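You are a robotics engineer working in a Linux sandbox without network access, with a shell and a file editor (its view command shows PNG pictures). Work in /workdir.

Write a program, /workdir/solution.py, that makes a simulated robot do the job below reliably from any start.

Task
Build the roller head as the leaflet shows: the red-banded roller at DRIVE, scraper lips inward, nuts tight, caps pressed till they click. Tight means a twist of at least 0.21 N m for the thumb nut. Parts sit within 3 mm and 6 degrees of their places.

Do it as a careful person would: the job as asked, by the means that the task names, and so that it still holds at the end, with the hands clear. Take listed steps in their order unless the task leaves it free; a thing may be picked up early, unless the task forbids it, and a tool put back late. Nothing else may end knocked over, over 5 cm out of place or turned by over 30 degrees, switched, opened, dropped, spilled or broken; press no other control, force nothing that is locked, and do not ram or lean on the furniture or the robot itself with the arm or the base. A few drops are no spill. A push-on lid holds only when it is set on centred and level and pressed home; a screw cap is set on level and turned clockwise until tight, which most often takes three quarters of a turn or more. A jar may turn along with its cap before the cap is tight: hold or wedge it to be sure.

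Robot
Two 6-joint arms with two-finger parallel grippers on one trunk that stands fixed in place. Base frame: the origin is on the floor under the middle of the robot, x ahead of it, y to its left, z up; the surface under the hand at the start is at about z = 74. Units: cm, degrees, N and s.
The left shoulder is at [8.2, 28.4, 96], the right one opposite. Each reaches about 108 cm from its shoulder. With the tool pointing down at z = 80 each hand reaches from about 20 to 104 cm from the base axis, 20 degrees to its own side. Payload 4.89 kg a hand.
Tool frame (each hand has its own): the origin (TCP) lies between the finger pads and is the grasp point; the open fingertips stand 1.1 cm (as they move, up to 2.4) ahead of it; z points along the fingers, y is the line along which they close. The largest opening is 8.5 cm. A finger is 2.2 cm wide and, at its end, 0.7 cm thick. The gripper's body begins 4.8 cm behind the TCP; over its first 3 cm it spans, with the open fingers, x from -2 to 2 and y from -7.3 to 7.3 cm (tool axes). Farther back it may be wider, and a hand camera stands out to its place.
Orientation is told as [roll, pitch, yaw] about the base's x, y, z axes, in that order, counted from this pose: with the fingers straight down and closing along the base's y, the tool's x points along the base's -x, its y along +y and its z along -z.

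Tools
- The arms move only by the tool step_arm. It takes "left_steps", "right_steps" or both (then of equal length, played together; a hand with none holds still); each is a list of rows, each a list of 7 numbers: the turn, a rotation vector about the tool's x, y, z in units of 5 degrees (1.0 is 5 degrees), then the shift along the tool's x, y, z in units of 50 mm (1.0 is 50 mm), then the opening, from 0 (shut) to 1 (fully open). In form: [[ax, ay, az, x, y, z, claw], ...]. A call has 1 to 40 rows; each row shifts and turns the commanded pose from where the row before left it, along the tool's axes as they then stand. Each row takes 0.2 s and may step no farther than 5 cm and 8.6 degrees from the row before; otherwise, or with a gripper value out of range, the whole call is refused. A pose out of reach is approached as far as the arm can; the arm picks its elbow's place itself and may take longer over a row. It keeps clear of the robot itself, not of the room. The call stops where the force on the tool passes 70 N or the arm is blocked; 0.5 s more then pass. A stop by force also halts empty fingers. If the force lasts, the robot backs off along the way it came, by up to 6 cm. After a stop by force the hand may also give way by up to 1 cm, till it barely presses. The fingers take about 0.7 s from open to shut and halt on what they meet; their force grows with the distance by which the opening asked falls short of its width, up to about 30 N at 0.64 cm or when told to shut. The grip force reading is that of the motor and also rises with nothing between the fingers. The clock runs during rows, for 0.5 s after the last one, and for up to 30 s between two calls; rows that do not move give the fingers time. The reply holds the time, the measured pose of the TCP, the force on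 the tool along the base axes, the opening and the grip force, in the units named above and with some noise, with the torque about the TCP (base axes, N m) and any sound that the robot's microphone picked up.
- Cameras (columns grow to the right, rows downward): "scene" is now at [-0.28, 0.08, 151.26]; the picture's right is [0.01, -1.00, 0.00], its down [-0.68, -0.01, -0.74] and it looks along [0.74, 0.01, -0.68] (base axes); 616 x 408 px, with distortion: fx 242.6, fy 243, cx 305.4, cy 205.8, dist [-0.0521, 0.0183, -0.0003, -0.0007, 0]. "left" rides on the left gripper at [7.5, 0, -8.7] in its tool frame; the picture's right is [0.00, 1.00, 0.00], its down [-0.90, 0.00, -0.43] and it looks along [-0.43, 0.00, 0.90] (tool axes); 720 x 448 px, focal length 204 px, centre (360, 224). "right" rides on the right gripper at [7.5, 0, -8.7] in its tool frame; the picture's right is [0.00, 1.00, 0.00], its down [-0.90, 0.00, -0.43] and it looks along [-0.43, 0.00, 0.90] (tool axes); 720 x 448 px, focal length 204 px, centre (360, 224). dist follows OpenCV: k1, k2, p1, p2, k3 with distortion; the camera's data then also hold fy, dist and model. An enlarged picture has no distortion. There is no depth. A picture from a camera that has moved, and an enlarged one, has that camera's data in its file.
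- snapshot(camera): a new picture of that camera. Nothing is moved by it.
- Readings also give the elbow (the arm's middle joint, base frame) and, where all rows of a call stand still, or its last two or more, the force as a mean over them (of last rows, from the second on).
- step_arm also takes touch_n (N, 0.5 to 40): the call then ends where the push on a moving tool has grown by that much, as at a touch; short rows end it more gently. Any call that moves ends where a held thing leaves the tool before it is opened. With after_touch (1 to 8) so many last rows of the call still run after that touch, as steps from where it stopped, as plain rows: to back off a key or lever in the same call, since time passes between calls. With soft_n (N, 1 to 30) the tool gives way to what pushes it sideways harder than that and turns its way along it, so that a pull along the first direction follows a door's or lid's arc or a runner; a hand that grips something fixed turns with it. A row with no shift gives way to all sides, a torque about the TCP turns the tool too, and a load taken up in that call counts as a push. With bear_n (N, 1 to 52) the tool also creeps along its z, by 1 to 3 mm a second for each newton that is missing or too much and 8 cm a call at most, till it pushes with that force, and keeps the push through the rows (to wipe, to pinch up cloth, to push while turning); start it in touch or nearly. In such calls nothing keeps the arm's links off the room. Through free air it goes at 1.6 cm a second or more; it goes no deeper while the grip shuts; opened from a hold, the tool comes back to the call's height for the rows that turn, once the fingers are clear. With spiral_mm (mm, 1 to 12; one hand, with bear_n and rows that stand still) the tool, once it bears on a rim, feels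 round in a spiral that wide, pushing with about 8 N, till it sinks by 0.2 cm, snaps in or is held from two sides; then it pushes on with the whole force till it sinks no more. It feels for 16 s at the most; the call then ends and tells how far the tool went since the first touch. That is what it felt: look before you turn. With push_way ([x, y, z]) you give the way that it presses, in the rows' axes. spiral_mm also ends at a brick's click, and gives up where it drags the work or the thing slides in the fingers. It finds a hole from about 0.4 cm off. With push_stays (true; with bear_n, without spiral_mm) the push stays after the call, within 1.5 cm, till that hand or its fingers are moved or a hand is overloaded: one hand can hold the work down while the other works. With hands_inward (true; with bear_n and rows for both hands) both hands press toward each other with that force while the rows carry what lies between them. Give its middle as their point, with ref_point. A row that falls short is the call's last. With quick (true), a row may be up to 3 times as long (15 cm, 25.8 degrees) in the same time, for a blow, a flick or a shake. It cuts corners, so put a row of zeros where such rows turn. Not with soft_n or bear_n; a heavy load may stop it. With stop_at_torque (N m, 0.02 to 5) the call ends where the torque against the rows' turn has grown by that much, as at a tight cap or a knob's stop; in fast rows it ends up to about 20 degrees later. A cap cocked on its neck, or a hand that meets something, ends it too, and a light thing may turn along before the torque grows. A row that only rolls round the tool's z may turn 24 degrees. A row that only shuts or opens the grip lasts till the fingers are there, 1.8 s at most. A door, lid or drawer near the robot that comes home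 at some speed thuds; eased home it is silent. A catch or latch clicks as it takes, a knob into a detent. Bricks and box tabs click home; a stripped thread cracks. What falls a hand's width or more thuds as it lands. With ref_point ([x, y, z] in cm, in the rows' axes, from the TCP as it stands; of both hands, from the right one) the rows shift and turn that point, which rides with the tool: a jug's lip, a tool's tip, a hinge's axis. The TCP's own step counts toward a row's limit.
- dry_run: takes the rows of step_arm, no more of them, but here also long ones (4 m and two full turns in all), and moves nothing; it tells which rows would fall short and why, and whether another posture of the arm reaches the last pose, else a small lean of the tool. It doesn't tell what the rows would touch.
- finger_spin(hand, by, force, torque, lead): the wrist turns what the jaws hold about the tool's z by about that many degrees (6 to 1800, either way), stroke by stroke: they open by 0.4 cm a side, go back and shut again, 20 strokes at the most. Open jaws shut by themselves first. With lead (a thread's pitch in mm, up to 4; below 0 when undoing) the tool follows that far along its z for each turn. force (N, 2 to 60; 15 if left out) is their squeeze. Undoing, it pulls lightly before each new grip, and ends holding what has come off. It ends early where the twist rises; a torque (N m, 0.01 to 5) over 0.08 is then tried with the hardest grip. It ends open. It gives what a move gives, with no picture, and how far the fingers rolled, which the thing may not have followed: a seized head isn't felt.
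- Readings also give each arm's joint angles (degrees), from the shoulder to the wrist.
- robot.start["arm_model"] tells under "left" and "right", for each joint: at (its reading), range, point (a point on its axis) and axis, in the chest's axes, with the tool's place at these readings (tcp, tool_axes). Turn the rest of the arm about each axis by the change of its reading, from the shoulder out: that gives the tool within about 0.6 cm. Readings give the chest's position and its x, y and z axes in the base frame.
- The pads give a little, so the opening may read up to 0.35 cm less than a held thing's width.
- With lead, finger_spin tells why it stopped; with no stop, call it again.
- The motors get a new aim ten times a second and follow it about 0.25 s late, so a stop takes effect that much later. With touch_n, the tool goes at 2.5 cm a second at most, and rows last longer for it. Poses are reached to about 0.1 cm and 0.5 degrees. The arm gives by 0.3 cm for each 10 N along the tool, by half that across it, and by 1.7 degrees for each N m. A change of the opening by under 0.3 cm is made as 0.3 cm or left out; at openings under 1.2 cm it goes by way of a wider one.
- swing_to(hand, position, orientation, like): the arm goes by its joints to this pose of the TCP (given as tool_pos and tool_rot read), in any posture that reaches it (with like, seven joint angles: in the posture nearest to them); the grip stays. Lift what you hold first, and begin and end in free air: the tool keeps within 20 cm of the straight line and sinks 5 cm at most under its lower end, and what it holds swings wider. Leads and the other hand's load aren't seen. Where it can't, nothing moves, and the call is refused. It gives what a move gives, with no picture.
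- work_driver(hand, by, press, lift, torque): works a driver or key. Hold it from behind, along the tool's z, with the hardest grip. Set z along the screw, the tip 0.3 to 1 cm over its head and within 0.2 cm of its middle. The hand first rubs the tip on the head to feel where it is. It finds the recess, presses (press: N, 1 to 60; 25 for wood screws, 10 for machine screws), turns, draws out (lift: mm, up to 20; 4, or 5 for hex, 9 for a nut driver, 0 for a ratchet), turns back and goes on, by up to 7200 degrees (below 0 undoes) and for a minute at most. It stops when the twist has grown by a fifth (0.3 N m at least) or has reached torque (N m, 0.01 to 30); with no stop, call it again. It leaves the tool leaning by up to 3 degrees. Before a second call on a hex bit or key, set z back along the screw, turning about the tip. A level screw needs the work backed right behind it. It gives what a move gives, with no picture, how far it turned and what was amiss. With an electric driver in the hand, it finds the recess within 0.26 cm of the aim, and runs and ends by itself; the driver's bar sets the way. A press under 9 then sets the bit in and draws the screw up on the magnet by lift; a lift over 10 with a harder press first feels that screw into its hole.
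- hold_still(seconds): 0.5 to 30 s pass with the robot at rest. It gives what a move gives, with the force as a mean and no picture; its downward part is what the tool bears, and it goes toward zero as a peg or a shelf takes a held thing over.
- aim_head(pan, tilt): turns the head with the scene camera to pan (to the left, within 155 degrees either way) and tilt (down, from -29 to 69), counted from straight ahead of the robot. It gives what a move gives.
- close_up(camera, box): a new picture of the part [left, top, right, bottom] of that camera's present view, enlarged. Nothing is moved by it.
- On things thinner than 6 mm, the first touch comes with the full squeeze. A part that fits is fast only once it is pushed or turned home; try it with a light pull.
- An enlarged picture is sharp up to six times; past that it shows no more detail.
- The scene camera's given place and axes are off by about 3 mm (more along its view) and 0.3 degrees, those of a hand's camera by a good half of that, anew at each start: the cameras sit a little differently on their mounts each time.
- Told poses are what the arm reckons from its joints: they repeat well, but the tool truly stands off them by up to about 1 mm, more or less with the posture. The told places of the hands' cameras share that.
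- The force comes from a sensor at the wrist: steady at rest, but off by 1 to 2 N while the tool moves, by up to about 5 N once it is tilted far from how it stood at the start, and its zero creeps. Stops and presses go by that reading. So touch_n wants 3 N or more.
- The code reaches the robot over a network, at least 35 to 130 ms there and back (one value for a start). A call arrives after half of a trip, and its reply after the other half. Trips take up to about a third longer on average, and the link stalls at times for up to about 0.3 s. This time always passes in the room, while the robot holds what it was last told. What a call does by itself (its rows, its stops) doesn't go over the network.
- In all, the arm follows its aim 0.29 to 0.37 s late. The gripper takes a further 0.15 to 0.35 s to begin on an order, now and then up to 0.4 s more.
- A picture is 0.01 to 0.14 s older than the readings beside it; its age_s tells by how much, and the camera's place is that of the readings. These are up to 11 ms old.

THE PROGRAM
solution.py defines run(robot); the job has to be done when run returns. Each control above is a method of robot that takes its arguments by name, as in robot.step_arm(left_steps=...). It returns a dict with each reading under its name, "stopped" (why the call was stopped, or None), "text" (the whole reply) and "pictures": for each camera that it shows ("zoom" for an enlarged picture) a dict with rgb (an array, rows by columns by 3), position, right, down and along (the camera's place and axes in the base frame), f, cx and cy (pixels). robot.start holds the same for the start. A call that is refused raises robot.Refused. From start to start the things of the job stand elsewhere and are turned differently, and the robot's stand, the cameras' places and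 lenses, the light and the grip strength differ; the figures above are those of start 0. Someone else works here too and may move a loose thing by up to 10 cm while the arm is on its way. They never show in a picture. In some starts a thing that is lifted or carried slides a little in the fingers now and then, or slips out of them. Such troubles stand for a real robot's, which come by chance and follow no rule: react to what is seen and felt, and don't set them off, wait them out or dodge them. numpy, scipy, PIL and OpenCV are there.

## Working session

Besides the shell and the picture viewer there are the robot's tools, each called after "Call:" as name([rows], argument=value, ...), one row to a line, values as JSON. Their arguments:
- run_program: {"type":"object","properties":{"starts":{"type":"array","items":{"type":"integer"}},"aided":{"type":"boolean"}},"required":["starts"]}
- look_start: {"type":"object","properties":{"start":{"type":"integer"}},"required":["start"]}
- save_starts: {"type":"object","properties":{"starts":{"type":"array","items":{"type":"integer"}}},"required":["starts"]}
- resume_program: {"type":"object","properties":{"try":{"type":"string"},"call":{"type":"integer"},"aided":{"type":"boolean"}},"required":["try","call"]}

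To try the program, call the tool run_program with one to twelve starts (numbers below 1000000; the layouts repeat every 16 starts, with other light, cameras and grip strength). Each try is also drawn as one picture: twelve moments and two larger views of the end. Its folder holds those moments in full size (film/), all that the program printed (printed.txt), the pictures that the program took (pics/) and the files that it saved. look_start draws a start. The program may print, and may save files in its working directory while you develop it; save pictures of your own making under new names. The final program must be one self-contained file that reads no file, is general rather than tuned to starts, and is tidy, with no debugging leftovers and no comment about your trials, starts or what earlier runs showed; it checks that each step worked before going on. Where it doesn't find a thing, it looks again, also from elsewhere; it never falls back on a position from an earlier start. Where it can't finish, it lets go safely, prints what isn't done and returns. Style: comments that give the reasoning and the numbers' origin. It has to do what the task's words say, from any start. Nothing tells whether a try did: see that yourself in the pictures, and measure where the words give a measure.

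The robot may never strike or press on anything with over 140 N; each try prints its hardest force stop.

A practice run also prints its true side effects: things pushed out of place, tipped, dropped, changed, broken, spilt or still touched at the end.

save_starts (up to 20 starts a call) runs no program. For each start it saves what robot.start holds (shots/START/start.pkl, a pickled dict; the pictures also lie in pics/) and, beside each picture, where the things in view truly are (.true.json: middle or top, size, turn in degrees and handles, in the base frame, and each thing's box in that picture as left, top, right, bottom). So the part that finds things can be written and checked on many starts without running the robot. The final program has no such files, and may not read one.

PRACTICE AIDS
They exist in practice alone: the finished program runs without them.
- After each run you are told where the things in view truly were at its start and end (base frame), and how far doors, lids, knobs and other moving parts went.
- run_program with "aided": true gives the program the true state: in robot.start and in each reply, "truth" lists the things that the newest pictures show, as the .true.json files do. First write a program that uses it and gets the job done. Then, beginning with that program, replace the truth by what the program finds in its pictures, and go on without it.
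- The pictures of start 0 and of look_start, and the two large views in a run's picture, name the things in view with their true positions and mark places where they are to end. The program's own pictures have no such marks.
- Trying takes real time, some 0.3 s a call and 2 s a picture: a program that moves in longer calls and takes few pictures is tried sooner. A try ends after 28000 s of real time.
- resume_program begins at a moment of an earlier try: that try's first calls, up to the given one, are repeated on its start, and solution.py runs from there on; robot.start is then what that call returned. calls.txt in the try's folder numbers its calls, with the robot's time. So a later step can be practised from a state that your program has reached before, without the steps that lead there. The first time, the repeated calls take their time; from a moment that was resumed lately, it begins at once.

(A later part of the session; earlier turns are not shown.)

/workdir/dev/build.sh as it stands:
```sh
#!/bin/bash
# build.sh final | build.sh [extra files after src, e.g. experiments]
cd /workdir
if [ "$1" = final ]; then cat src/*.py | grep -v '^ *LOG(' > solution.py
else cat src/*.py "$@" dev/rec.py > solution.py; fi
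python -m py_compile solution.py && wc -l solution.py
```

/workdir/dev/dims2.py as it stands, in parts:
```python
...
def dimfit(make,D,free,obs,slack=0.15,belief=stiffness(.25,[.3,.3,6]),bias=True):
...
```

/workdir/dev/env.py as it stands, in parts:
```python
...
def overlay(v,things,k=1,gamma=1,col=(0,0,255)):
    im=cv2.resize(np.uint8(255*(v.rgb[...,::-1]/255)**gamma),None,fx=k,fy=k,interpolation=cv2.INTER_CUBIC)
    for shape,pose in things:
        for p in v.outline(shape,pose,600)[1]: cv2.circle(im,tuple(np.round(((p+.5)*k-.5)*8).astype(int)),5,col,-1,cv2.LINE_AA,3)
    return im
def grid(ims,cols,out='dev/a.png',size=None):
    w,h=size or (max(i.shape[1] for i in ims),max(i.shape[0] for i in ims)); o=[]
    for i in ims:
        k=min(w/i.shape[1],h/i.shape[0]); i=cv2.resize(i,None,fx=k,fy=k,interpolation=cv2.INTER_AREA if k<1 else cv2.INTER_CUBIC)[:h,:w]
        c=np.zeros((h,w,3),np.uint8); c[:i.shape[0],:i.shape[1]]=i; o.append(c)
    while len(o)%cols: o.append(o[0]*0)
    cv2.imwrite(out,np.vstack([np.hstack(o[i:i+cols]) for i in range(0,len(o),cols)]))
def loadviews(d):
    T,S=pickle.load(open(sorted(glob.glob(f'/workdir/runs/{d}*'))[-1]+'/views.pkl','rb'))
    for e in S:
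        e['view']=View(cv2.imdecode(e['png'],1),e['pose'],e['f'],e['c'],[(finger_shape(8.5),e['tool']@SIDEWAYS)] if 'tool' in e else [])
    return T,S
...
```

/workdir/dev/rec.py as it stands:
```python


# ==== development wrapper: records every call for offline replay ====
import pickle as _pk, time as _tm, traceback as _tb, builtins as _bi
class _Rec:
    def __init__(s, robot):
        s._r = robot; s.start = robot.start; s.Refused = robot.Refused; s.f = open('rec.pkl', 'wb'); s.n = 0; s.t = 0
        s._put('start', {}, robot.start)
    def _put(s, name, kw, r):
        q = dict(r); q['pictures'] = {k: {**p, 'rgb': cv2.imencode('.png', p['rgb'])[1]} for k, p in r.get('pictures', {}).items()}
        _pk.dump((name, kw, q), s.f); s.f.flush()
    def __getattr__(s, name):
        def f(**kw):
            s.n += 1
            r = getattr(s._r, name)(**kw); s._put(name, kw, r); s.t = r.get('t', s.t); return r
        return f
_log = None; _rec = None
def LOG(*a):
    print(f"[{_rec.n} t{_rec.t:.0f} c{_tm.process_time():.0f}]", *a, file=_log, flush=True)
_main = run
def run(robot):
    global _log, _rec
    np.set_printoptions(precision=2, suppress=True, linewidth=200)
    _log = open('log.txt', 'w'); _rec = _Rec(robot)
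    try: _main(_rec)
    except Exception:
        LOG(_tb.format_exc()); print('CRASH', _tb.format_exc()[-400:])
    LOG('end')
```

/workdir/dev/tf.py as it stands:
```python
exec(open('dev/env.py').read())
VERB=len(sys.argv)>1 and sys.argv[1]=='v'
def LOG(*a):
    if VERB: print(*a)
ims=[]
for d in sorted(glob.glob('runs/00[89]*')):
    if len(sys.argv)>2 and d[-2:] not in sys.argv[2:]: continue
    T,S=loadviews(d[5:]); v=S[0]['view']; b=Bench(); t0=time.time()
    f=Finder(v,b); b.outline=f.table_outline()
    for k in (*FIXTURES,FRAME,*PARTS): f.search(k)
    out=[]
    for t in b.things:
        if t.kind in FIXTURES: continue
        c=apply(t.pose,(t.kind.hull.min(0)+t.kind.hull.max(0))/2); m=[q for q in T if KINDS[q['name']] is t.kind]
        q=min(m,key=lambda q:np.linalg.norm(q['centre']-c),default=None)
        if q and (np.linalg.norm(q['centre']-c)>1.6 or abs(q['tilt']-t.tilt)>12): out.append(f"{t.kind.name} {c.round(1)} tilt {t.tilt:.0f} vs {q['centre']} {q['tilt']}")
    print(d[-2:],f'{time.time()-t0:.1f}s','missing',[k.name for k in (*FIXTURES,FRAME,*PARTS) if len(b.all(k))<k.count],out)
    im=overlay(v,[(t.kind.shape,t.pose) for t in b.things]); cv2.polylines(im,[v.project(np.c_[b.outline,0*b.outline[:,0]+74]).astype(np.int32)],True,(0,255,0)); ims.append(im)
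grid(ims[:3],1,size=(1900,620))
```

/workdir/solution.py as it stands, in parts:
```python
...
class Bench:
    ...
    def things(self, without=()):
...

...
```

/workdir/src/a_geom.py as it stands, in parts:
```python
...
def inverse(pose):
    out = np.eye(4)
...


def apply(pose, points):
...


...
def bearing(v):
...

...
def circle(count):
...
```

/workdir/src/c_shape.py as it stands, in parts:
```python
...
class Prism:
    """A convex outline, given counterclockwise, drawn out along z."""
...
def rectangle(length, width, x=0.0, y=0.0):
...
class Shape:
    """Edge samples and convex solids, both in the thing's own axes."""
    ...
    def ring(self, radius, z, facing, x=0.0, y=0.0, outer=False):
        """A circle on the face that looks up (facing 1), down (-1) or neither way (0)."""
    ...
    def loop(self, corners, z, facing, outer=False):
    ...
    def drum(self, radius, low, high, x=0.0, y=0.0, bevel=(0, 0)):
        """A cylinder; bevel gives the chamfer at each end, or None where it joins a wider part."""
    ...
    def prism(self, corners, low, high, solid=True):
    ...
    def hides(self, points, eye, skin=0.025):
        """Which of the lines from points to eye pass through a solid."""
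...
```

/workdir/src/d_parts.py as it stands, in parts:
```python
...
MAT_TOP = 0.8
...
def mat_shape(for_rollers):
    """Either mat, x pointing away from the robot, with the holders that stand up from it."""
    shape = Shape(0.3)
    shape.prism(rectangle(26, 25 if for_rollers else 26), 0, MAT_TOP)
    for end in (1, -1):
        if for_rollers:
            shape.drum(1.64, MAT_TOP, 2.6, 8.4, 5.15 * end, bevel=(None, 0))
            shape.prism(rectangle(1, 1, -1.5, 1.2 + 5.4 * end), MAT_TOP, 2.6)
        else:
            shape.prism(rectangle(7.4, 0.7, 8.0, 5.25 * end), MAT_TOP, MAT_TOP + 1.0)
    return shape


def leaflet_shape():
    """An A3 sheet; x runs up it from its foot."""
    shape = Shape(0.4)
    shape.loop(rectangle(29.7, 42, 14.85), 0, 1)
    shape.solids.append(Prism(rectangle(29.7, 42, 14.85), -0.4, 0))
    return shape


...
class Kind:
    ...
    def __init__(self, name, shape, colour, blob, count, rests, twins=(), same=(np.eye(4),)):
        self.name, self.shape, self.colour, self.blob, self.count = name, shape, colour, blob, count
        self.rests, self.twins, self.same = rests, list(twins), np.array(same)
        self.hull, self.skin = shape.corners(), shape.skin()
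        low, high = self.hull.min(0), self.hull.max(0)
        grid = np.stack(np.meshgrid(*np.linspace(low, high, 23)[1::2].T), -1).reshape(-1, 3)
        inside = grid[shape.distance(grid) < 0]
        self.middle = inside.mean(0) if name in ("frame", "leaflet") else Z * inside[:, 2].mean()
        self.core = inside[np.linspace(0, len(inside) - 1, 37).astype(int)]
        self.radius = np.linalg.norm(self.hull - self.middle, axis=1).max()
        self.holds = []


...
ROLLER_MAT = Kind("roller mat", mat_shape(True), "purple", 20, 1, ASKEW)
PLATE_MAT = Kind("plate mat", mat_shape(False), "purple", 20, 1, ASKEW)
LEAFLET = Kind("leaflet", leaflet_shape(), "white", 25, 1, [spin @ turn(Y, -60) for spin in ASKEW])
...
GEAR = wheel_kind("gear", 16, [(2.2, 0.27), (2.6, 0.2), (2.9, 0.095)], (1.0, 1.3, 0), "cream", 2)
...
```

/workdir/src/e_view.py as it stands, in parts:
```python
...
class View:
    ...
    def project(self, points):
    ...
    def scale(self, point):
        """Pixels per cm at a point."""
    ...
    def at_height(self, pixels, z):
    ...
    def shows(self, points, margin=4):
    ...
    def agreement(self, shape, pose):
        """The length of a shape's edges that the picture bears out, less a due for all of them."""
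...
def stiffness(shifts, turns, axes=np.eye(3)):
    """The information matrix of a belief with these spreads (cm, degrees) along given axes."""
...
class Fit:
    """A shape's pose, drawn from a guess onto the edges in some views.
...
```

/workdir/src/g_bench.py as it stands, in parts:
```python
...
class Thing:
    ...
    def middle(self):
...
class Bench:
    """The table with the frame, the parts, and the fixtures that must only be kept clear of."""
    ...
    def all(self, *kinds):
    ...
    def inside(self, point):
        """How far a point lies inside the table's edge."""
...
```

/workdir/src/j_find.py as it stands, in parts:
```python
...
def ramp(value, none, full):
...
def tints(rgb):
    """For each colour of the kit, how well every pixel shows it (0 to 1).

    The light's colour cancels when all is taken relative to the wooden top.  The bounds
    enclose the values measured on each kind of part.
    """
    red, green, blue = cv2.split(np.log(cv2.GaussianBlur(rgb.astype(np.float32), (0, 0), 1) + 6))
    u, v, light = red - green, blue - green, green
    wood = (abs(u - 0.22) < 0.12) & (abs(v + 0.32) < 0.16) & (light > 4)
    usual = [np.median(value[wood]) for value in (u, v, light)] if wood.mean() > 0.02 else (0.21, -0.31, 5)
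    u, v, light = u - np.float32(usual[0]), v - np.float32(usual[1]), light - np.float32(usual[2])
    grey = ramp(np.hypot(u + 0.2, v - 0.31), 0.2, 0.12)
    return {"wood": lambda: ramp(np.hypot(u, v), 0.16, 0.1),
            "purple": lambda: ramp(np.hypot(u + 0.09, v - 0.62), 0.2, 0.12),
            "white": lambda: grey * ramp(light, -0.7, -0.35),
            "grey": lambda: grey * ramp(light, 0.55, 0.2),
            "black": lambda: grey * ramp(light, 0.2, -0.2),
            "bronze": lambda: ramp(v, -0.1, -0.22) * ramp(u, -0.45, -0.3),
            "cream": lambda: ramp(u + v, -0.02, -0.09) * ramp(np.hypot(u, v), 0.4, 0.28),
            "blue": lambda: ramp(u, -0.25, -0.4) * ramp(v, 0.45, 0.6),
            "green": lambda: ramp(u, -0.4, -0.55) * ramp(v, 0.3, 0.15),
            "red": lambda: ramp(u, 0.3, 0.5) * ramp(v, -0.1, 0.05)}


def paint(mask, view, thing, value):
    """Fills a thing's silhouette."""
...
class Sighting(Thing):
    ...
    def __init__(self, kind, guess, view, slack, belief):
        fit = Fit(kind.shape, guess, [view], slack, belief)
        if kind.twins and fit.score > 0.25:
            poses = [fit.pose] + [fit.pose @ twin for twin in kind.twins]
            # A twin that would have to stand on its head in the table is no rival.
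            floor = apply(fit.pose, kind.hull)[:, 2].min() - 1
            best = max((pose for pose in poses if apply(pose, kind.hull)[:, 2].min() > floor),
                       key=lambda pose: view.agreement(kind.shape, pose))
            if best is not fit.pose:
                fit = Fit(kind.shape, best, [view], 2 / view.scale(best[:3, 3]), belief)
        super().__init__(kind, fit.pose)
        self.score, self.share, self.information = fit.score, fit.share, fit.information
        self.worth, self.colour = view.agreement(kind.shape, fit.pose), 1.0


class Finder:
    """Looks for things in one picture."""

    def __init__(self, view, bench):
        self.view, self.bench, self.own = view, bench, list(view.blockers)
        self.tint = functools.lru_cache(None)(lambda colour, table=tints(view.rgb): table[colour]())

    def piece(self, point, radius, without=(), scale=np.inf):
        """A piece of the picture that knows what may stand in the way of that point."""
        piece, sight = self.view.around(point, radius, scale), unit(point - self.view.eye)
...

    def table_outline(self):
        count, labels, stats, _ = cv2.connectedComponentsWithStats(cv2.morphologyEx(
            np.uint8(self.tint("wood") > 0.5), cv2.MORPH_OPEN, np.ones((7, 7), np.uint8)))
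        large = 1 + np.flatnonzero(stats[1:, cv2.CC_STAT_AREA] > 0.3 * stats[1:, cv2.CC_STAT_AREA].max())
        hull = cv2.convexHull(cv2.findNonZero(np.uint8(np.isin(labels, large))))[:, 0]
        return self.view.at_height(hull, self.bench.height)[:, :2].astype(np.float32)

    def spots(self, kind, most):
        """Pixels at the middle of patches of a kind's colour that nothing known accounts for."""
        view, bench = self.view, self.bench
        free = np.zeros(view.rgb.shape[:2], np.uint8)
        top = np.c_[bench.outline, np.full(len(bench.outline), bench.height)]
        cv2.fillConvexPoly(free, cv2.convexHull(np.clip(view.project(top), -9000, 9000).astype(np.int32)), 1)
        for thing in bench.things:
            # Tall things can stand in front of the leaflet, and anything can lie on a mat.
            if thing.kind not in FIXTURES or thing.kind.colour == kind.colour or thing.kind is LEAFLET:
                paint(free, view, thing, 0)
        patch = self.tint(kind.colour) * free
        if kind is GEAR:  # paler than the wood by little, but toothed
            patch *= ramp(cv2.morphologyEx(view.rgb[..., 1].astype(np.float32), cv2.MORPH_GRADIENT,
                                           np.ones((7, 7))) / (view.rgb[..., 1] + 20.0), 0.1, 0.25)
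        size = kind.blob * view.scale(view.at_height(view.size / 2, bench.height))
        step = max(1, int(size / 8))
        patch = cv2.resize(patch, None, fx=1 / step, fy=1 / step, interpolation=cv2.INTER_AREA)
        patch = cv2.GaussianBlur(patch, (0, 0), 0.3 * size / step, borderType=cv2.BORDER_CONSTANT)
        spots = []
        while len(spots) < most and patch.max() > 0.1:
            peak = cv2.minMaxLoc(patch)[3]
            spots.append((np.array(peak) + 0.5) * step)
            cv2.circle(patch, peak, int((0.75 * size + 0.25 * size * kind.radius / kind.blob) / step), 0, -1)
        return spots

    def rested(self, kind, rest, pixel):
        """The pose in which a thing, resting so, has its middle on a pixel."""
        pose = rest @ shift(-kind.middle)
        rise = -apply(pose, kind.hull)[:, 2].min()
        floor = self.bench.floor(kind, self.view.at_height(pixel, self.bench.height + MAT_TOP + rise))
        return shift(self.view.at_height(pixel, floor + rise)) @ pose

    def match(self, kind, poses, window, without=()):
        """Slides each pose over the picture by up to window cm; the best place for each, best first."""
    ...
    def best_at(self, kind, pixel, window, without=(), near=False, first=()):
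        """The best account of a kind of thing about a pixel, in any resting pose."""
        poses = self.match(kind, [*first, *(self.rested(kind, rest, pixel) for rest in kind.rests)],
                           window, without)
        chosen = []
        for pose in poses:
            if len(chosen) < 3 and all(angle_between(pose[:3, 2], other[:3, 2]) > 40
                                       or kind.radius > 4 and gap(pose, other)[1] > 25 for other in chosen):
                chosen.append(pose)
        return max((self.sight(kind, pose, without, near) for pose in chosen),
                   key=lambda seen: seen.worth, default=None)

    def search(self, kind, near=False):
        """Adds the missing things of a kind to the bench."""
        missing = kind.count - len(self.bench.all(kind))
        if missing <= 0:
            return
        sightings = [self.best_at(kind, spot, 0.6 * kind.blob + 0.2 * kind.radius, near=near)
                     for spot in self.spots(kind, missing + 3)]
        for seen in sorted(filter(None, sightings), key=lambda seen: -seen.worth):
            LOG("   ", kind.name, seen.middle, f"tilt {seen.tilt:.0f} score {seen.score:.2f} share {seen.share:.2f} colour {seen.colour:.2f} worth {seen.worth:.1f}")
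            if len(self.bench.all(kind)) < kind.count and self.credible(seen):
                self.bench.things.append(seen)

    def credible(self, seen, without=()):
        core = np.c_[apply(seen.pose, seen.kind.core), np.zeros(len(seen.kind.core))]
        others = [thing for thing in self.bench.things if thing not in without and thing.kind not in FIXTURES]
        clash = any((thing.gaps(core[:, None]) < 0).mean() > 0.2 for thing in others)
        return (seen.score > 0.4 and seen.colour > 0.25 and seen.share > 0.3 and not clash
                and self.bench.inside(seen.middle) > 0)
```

View /workdir/dev/a.png

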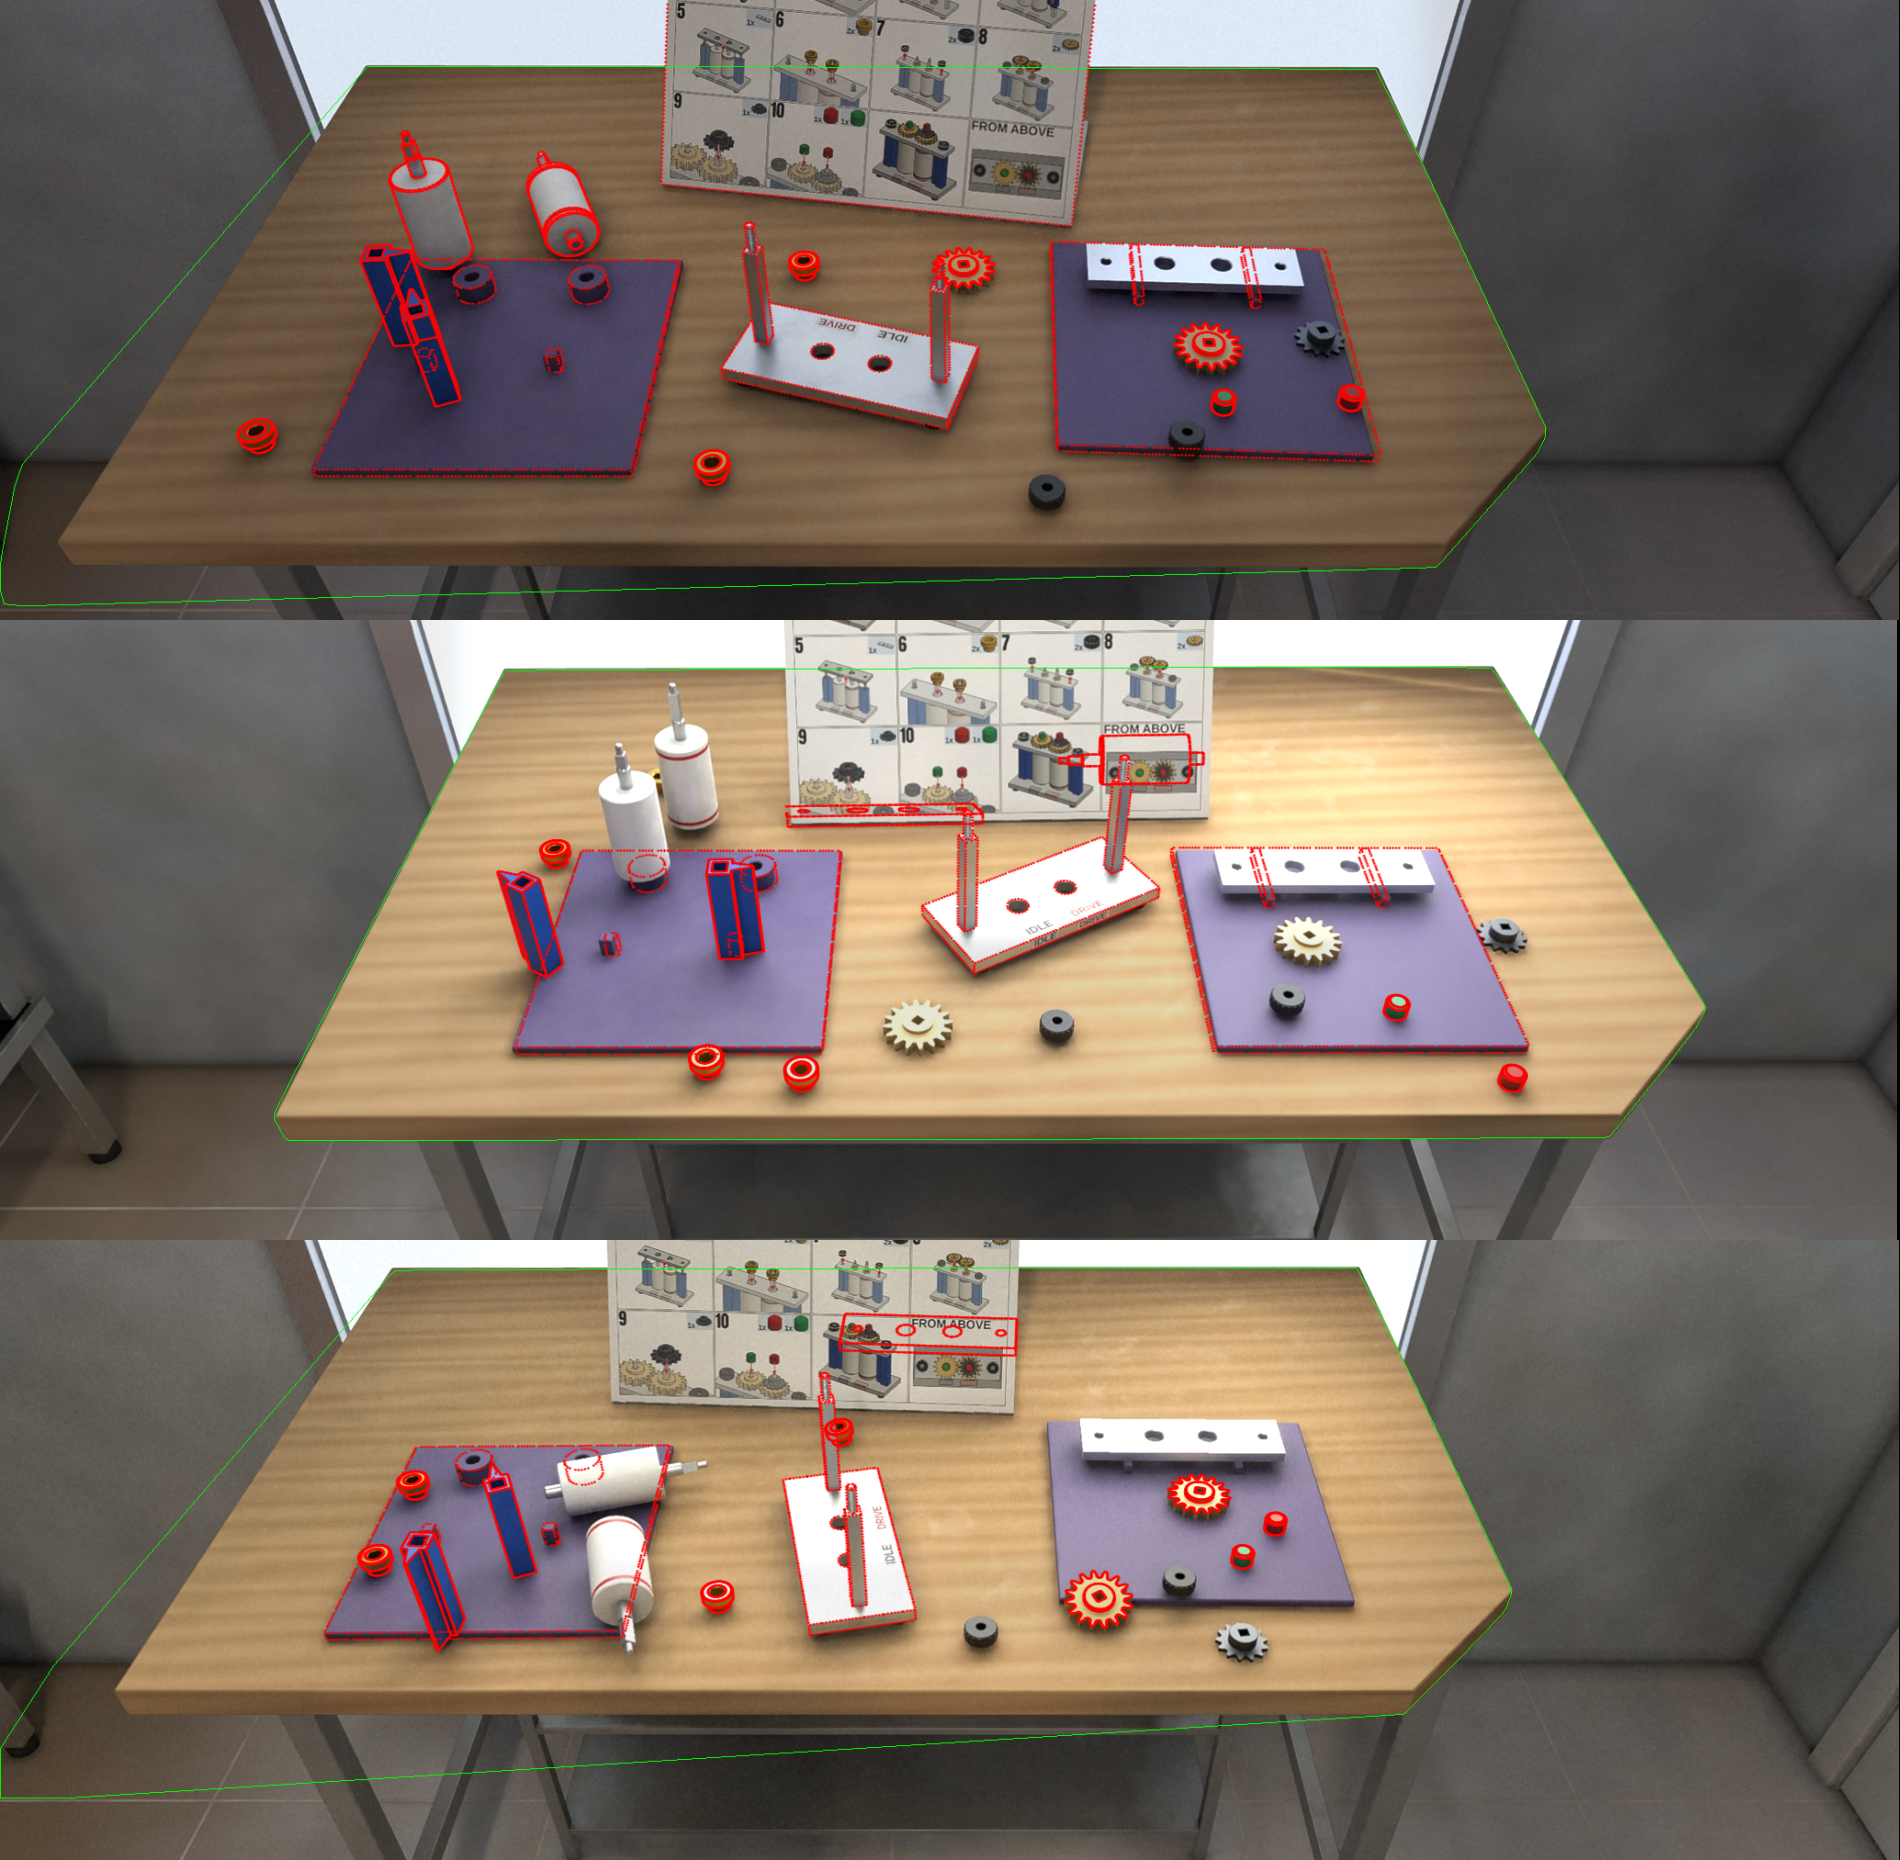

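```bash
cd /workdir && python - <<'E'
s=open('src/j_find.py').read()
s=s.replace('''            "cream": lambda: ramp(u + v, -0.02, -0.09) * ramp(np.hypot(u, v), 0.4, 0.28),''','''            "cream": lambda: ramp(u + 0.4 * v, -0.02, -0.07) * ramp(np.hypot(u, v), 0.36, 0.28)
            * ramp(v, 0.28, 0.2),''')
a=s.index('    def table_outline'); b=s.index('    def rested')
s=s[:a]+'''    def table_outline(self):
        """The corners of the largest smooth stretch of wood."""
        smooth = np.uint8((self.tint("wood") > 0.5) & (self.relief < 0.12))
        _, labels, stats, _ = cv2.connectedComponentsWithStats(
            cv2.morphologyEx(smooth, cv2.MORPH_OPEN, np.ones((15, 15), np.uint8)))
        hull = cv2.convexHull(cv2.findNonZero(np.uint8(labels == 1 + stats[1:, cv2.CC_STAT_AREA].argmax())))
        return self.view.at_height(hull[:, 0], self.bench.height)[:, :2].astype(np.float32)

    def spots(self, kind):
        """Pixels at the middle of patches of a kind's colour that nothing known accounts for."""
        view, bench = self.view, self.bench
        free = np.zeros(view.rgb.shape[:2], np.uint8)
        top = np.concatenate([np.c_[bench.outline, np.full(len(bench.outline), bench.height + rise)]
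                              for rise in (0, 1.5)])
        top = top[(top - view.eye) @ view.pose[:3, 2] > 0]
        cv2.fillConvexPoly(free, cv2.convexHull(np.clip(view.project(top), -9000, 9000).astype(np.int32)), 1)
        for thing in bench.things:
            if thing.kind.colour != "purple" or kind.colour == "purple":  # anything can lie on a mat
                paint(free, view, thing, 0)
        patch = self.tint(kind.colour) * free
        if kind is GEAR:  # hardly paler than the wood, but toothed
            patch *= ramp(self.relief, 0.08, 0.2)
        size = kind.blob * view.scale(view.at_height(view.size / 2, bench.height))
        step = max(1, int(size / 8))
        patch = cv2.resize(patch, None, fx=1 / step, fy=1 / step, interpolation=cv2.INTER_AREA)
        inner, outer = (cv2.GaussianBlur(patch, (0, 0), width * size / step, borderType=cv2.BORDER_CONSTANT)
                        for width in (0.3, 0.5 * kind.radius / kind.blob + 0.5))
        patch = inner - outer
        for _ in range(kind.count + 7):
            _, height, _, peak = cv2.minMaxLoc(patch)
            if height < 0.06:
                return
            yield (np.array(peak) + 0.5) * step
            cv2.circle(patch, peak, int((0.75 * size + 0.25 * size * kind.radius / kind.blob) / step), 0, -1)

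'''+s[b:]
s=s.replace('''table[colour]())
''','''table[colour]())
        green = cv2.GaussianBlur(view.rgb[..., 1].astype(np.float32), (0, 0), 1)
        self.relief = cv2.morphologyEx(green, cv2.MORPH_GRADIENT, np.ones((5, 5))) / (green + 20)
''')
s=s.replace('''                           window, without)
        chosen = []
        for pose in poses:''','''                           window, without)
        chosen = []
        # A shape looks a little different where it has slid to, so the best are slid again.
        for pose in poses and self.match(kind, poses[:10], window / 2, without):''')
a=s.index('    def search'); b=s.index('    def credible')
s=s[:a]+'''    def search(self, kind, near=False):
        """Adds the missing things of a kind to the bench."""
        missing = kind.count - len(self.bench.all(kind))
        found = []
        for spot in self.spots(kind) if missing > 0 else ():
            seen = self.best_at(kind, spot, 0.6 * kind.blob + 0.2 * kind.radius, near=near)
            LOG("   ", seen)
            if seen and self.credible(seen):
                found.append(seen)
        for seen in sorted(found, key=lambda seen: -seen.worth):
            if len(self.bench.all(kind)) < kind.count and self.credible(seen):
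                self.bench.things.append(seen)

'''+s[b:]
s=s.replace('''        return (seen.score > 0.4 and seen.colour > 0.25 and seen.share > 0.3 and not clash
                and self.bench.inside(seen.middle) > 0)''','''        # The leaflet shows pictures of the parts, and nothing of the kit lies behind it.
        printed = any(leaflet.kind.shape.hides(apply(inverse(leaflet.pose), seen.middle[None]),
                                               apply(inverse(leaflet.pose), self.view.eye))[0]
                      for leaflet in self.bench.all(LEAFLET))
        return (seen.score > 0.42 and seen.colour > 0.3 and seen.share > 0.3 and not clash
                and not printed and self.bench.inside(seen.middle) > -1)''')
s=s.replace('''        self.worth, self.colour = view.agreement(kind.shape, fit.pose), 1.0
''','''        self.worth, self.colour = view.agreement(kind.shape, fit.pose), 1.0

    def __repr__(self):  # DEV
        return f"{self.kind.name} {self.middle} tilt {self.tilt:.0f} yaw {bearing(self.pose[:3, 0]):.0f} score {self.score:.2f} share {self.share:.2f} colour {self.colour:.2f} worth {self.worth:.1f}"  # DEV
''')
open('src/j_find.py','w').write(s)
s=open('src/d_parts.py').read()
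s=s.replace('''        self.middle = inside.mean(0) if name in ("frame", "leaflet") else Z * inside[:, 2].mean()''','''        self.middle = Z * inside[:, 2].mean()''')
s=s.replace('''    """An A3 sheet; x runs up it from its foot."""
    shape = Shape(0.4)
    shape.loop(rectangle(29.7, 42, 14.85), 0, 1)
    shape.solids.append(Prism(rectangle(29.7, 42, 14.85), -0.4, 0))''','''    """An A3 sheet.  x runs up it, from the middle of the part that shows against the table."""
    shape = Shape(0.4)
    shape.loop(rectangle(29.7, 42, 7), 0, 1)
    shape.solids.append(Prism(rectangle(29.7, 42, 7), -0.4, 0))''')
open('src/d_parts.py','w').write(s)
E
sed -i "s/grep -v '^ \*LOG(' /grep -v -e '^ *LOG(' -e '# DEV\$' /" dev/build.sh; cat dev/build.sh | sed -n 4p
cat > /tmp/t.py <<'E'
exec(open('dev/dims2.py').read().split("if __name__")[0])
def LOG(*a): pass
O={ROLLER_MAT:[],PLATE_MAT:[]}
for d in sorted(glob.glob('runs/009*')):
    T,S=loadviews(d[5:]); v=S[0]['view']; b=Bench(); f=Finder(v,b); b.outline=f.table_outline()
    for k in O: f.search(k)
    for t in b.things:
        for e in S:
            if e['tag']=='wide' and e['view'].shows(apply(t.pose,[[13,13,0],[13,-13,0],[-13,13,0],[-13,-13,0.]]),-40).sum()>=3:
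                r=Fit(t.kind.shape,t.pose,[e['view']],1,stiffness([2,2,.1],[.1,.1,3]))
                if r.score>.4: O[t.kind].append((e['view'],r.pose))
print([len(o) for o in O.values()])
def lm(D):
    s=Shape(.1507); s.loop(rectangle(D['L'],D['W']),.8,1)
    for k in '12':
        s.drum(D['r'],.8,D['h'],D['rx'],D['ry'+k],bevel=(None,0)); s.ring(D['b'],D['h'],1,D['rx'],D['ry'+k]); s.prism(rectangle(D['s'],D['s'],D['px'],D['py'+k]),.8,D['ph'])
    return s
def rm(D):
    s=Shape(.1507); s.loop(rectangle(D['L'],D['W']),.8,1)
    for k in '12': s.prism(rectangle(D['l'],D['w'],D['x'],D['y'+k]),.8,1.8)
    return s
B=stiffness([1,1,.02],[.05,.05,3])
D=dict(L=26,W=25,r=1.64,h=2.6,b=.65,rx=8.4,ry1=5.15,ry2=-5.15,px=-1.5,py1=6.6,py2=-4.2,ph=2.6,s=1)
for i in range(2): P=dimfit(lm,D,list(D),O[ROLLER_MAT],.4,B,False)
ims=[overlay(O[ROLLER_MAT][i][0],[(lm(D),P[i])]) for i in(0,3)]
D=dict(L=26,W=25.2,l=7.4,w=.7,x=8,y1=5.25,y2=-5.25)
for i in range(2): P=dimfit(rm,D,['L','W','x','y1','y2','w'],O[PLATE_MAT],.4,B,False)
grid(ims+[overlay(O[PLATE_MAT][0][0],[(rm(D),P[0])])],3,size=(640,400))
E
python /tmp/t.py
```

```text
if [ "$1" = final ]; then cat src/*.py | grep -v -e '^ *LOG(' -e '# DEV$' > solution.py
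[0, 3]
{'L': 26.0, 'W': 25.0, 'r': 1.64, 'h': 2.6, 'b': 0.65, 'rx': 8.4, 'ry1': 5.15, 'ry2': -5.15, 'px': -1.5, 'py1': 6.6, 'py2': -4.2, 'ph': 2.6, 's': 1.0} bias 0.0 score nan
{'L': 26.0, 'W': 25.0, 'r': 1.64, 'h': 2.6, 'b': 0.65, 'rx': 8.4, 'ry1': 5.15, 'ry2': -5.15, 'px': -1.5, 'py1': 6.6, 'py2': -4.2, 'ph': 2.6, 's': 1.0} bias 0.0 score nan
numpy/_core/fromnumeric.py:3860: RuntimeWarning: Mean of empty slice.
  return _methods._mean(a, axis=axis, dtype=dtype,
numpy/_core/_methods.py:144: RuntimeWarning: invalid value encountered in scalar divide
  ret = ret.dtype.type(ret / rcount)
Traceback (most recent call last):
  File "/tmp/t.py", line 25, in <module>
    ims=[overlay(O[ROLLER_MAT][i][0],[(lm(D),P[i])]) for i in(0,3)]
                 ~~~~~~~~~~~~~^^^
IndexError: list index out of range
```

```bash
cd /workdir && sed -i 's/,-40).sum()>=3/,-150).sum()>=2/; s/if r.score>.4:/if r.score>.35 and r.share>.4:/' /tmp/t.py && python /tmp/t.py 2>&1 | tail -6; python dev/tf.py
```

```text
[14, 12]
{'L': 25.923, 'W': 25.052, 'r': 1.641, 'h': 2.596, 'b': 0.646, 'rx': 8.347, 'ry1': 5.247, 'ry2': -5.089, 'px': -1.554, 'py1': 6.694, 'py2': -4.047, 'ph': 2.769, 's': 1.063} bias 0.0 score 0.549
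{'L': 25.887, 'W': 25.079, 'r': 1.642, 'h': 2.602, 'b': 0.648, 'rx': 8.327, 'ry1': 5.31, 'ry2': -5.018, 'px': -1.563, 'py1': 6.775, 'py2': -3.965, 'ph': 2.801, 's': 1.071} bias 0.0 score 0.549
{'L': 26.138, 'W': 25.239, 'x': 8.106, 'y1': 5.145, 'y2': -5.231, 'w': 0.717} bias 0.0 score 0.449
{'L': 26.163, 'W': 25.262, 'x': 8.171, 'y1': 5.118, 'y2': -5.205, 'w': 0.724} bias 0.0 score 0.451
18 4.8s missing ['roller mat', 'plate mat', 'leaflet', 'frame', 'drive roller', 'idle roller', 'scraper', 'gear', 'sprocket', 'bush', 'nut', 'red cap', 'green cap'] ['plate [111.9 -14.4  74.5] tilt 7 vs [88.7, -29.5, 76.3] 0', 'nut [105.2  -6.4  75.4] tilt 89 vs [72.8, -12.2, 74.8] 0']
17 9.1s missing [] ['bush [85.6 50.3 74.9] tilt 1 vs [88.2, 44.3, 74.9] 0']
19 8.3s missing ['plate mat', 'plate', 'gear', 'sprocket', 'red cap', 'green cap'] []
21 9.1s missing ['bush'] []
22 6.8s missing ['roller mat', 'plate mat', 'plate', 'drive roller', 'idle roller', 'scraper', 'gear', 'sprocket', 'bush'] []
23 10.6s missing [] ['sprocket [ 71.4 -52.9  74.7] tilt 15 vs [71.1, -51.3, 75.3] 16']
27 9.0s missing ['plate mat', 'plate', 'gear', 'bush', 'nut', 'red cap', 'green cap'] ['bush [97.2 30.2 74.9] tilt 1 vs [98.8, 29.8, 74.9] 0']
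28 10.0s missing [] []
29 9.8s missing ['plate mat'] ['plate [103.8 -23.   74.6] tilt 4 vs [102.0, -22.3, 76.3] 0']
30 7.9s missing ['plate mat', 'gear', 'nut', 'red cap', 'green cap'] ['plate [134.9  40.1  74.5] tilt 12 vs [93.7, -34.5, 76.3] 0']
31 9.5s missing [] []
```

```bash
cd /workdir && python - <<'E'
s=open('src/j_find.py').read()
s=s.replace('''        hull = cv2.convexHull(cv2.findNonZero(np.uint8(labels == 1 + stats[1:, cv2.CC_STAT_AREA].argmax())))
''','''        areas = stats[1:, cv2.CC_STAT_AREA]
        large = np.isin(labels, 1 + np.flatnonzero(areas > 0.1 * areas.sum()))
        hull = cv2.convexHull(cv2.findNonZero(np.uint8(large)))
''').replace("(self.relief < 0.12)","(self.relief < 0.16)").replace("np.ones((15, 15), np.uint8)","np.ones((9, 9), np.uint8)").replace("of the largest smooth stretch of wood","of the large smooth stretches of wood")
open('src/j_find.py','w').write(s)
s=open('src/d_parts.py').read()
s=s.replace("""    shape.prism(rectangle(26, 25 if for_rollers else 26), 0, MAT_TOP)""","""    shape.loop(rectangle(26.1, 25.2), MAT_TOP - 0.1, 1)  # its edges are rounded
    shape.solids.append(Prism(rectangle(26.1, 25.2), 0, MAT_TOP))""").replace("1.64, MAT_TOP, 2.6, 8.4, 5.15 * end","1.64, MAT_TOP, 2.6, 8.35, 5.2 * end").replace("rectangle(1, 1, -1.5, 1.2 + 5.4 * end), MAT_TOP, 2.6","rectangle(1.07, 1.07, -1.55, 1.3 + 5.4 * end), MAT_TOP, 2.8").replace("rectangle(7.4, 0.7, 8.0, 5.25 * end)","rectangle(7.4, 0.7, 8.1, 5.2 * end)")
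open('src/d_parts.py','w').write(s)
E
python dev/tf.py;  python dev/tf.py v 18 29 30 | uniq | grep -E "mat|missing" | cut -c1-110 | head -40
```

```text
18 10.7s missing [] []
17 9.7s missing [] ['bush [85.6 50.3 74.9] tilt 1 vs [88.2, 44.3, 74.9] 0']
19 9.3s missing [] []
21 9.0s missing ['bush'] []
22 9.3s missing [] ['bush [108.4  30.2  75.3] tilt 90 vs [110.3, 30.4, 74.9] 0']
23 9.7s missing [] ['sprocket [ 71.4 -52.9  74.7] tilt 15 vs [71.1, -51.3, 75.3] 16']
27 9.0s missing ['bush'] ['bush [97.2 30.2 74.9] tilt 1 vs [98.8, 29.8, 74.9] 0']
28 9.3s missing [] []
29 9.2s missing ['roller mat', 'plate mat'] ['plate [103.8 -23.   74.6] tilt 4 vs [102.0, -22.3, 76.3] 0']
30 9.1s missing [] []
31 9.8s missing [] []
    roller mat [ 80.4  -29.1   74.41] tilt 1 yaw -0 score 0.43 share 1.00 colour 0.85 worth 9.7
    roller mat [81.28 28.65 74.79] tilt 1 yaw 1 score 0.60 share 1.00 colour 0.93 worth 27.9
    roller mat [81.29 28.66 74.78] tilt 1 yaw 1 score 0.60 share 1.00 colour 0.93 worth 27.7
    roller mat [ 80.4 -29.1  74.4] tilt 1 yaw -0 score 0.43 share 1.00 colour 0.85 worth 9.4
    plate mat [ 80.49 -29.18  74.51] tilt 0 yaw -1 score 0.46 share 1.00 colour 0.84 worth 11.4
18 11.3s missing [] []
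    roller mat [88.68 39.84 74.51] tilt 0 yaw 1 score 0.35 share 1.00 colour 0.60 worth 0.6
    roller mat [ 92.25 -22.3   74.46] tilt 0 yaw -1 score 0.40 share 1.00 colour 0.57 worth 5.6
    plate mat [82.87 38.37 74.41] tilt 0 yaw 0 score 0.29 share 1.00 colour 0.39 worth -5.9
    plate mat [ 92.25 -22.3   74.42] tilt 0 yaw -1 score 0.42 share 1.00 colour 0.60 worth 7.2
29 10.6s missing ['roller mat', 'plate mat'] ['plate [103.8 -23.   74.6] tilt 4 vs [102.0, -22.3, 76.3] 0']
    roller mat [82.93 19.39 74.81] tilt 1 yaw 4 score 0.49 share 1.00 colour 0.89 worth 20.5
    roller mat [ 84.81 -34.62  74.46] tilt 0 yaw -0 score 0.46 share 1.00 colour 0.75 worth 12.6
    plate mat [ 84.87 -34.83  74.48] tilt 0 yaw -0 score 0.52 share 1.00 colour 0.78 worth 17.3
30 9.8s missing [] []
```

```bash
cd /workdir && ls && wc -l src/* dev/* && cat dev/build.sh
```

```text
__pycache__
dev
pics
runs
shots
solution.py
src
start0
    100 src/a_geom.py
     78 src/b_kin.py
    175 src/c_shape.py
    206 src/d_parts.py
    188 src/e_view.py
     75 src/f_body.py
     80 src/g_bench.py
    169 src/h_arm.py
     41 src/i_head.py
    204 src/j_find.py
     12 dev/NOTES.md
  22955 dev/a.png
  13213 dev/b.png
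      6 dev/build.sh
     71 dev/dimfit.py
     44 dev/dimfit2.py
     29 dev/dims.py
     33 dev/dims2.py
     33 dev/env.py
  10888 dev/lay.png
     14 dev/lay.py
     12 dev/mont.py
     28 dev/rec.py
     16 dev/t1.py
      9 dev/t2.py
     19 dev/t3.py
     21 dev/t4.py
     19 dev/tf.py
     26 dev/x1.py
     69 dev/xlib.py
  48833 total
#!/bin/bash
# build.sh final | build.sh [extra files after src, e.g. experiments]
cd /workdir
if [ "$1" = final ]; then cat src/*.py | grep -v -e '^ *LOG(' -e '# DEV$' > solution.py
else cat src/*.py "$@" dev/rec.py > solution.py; fi
python -m py_compile solution.py && wc -l solution.py
```

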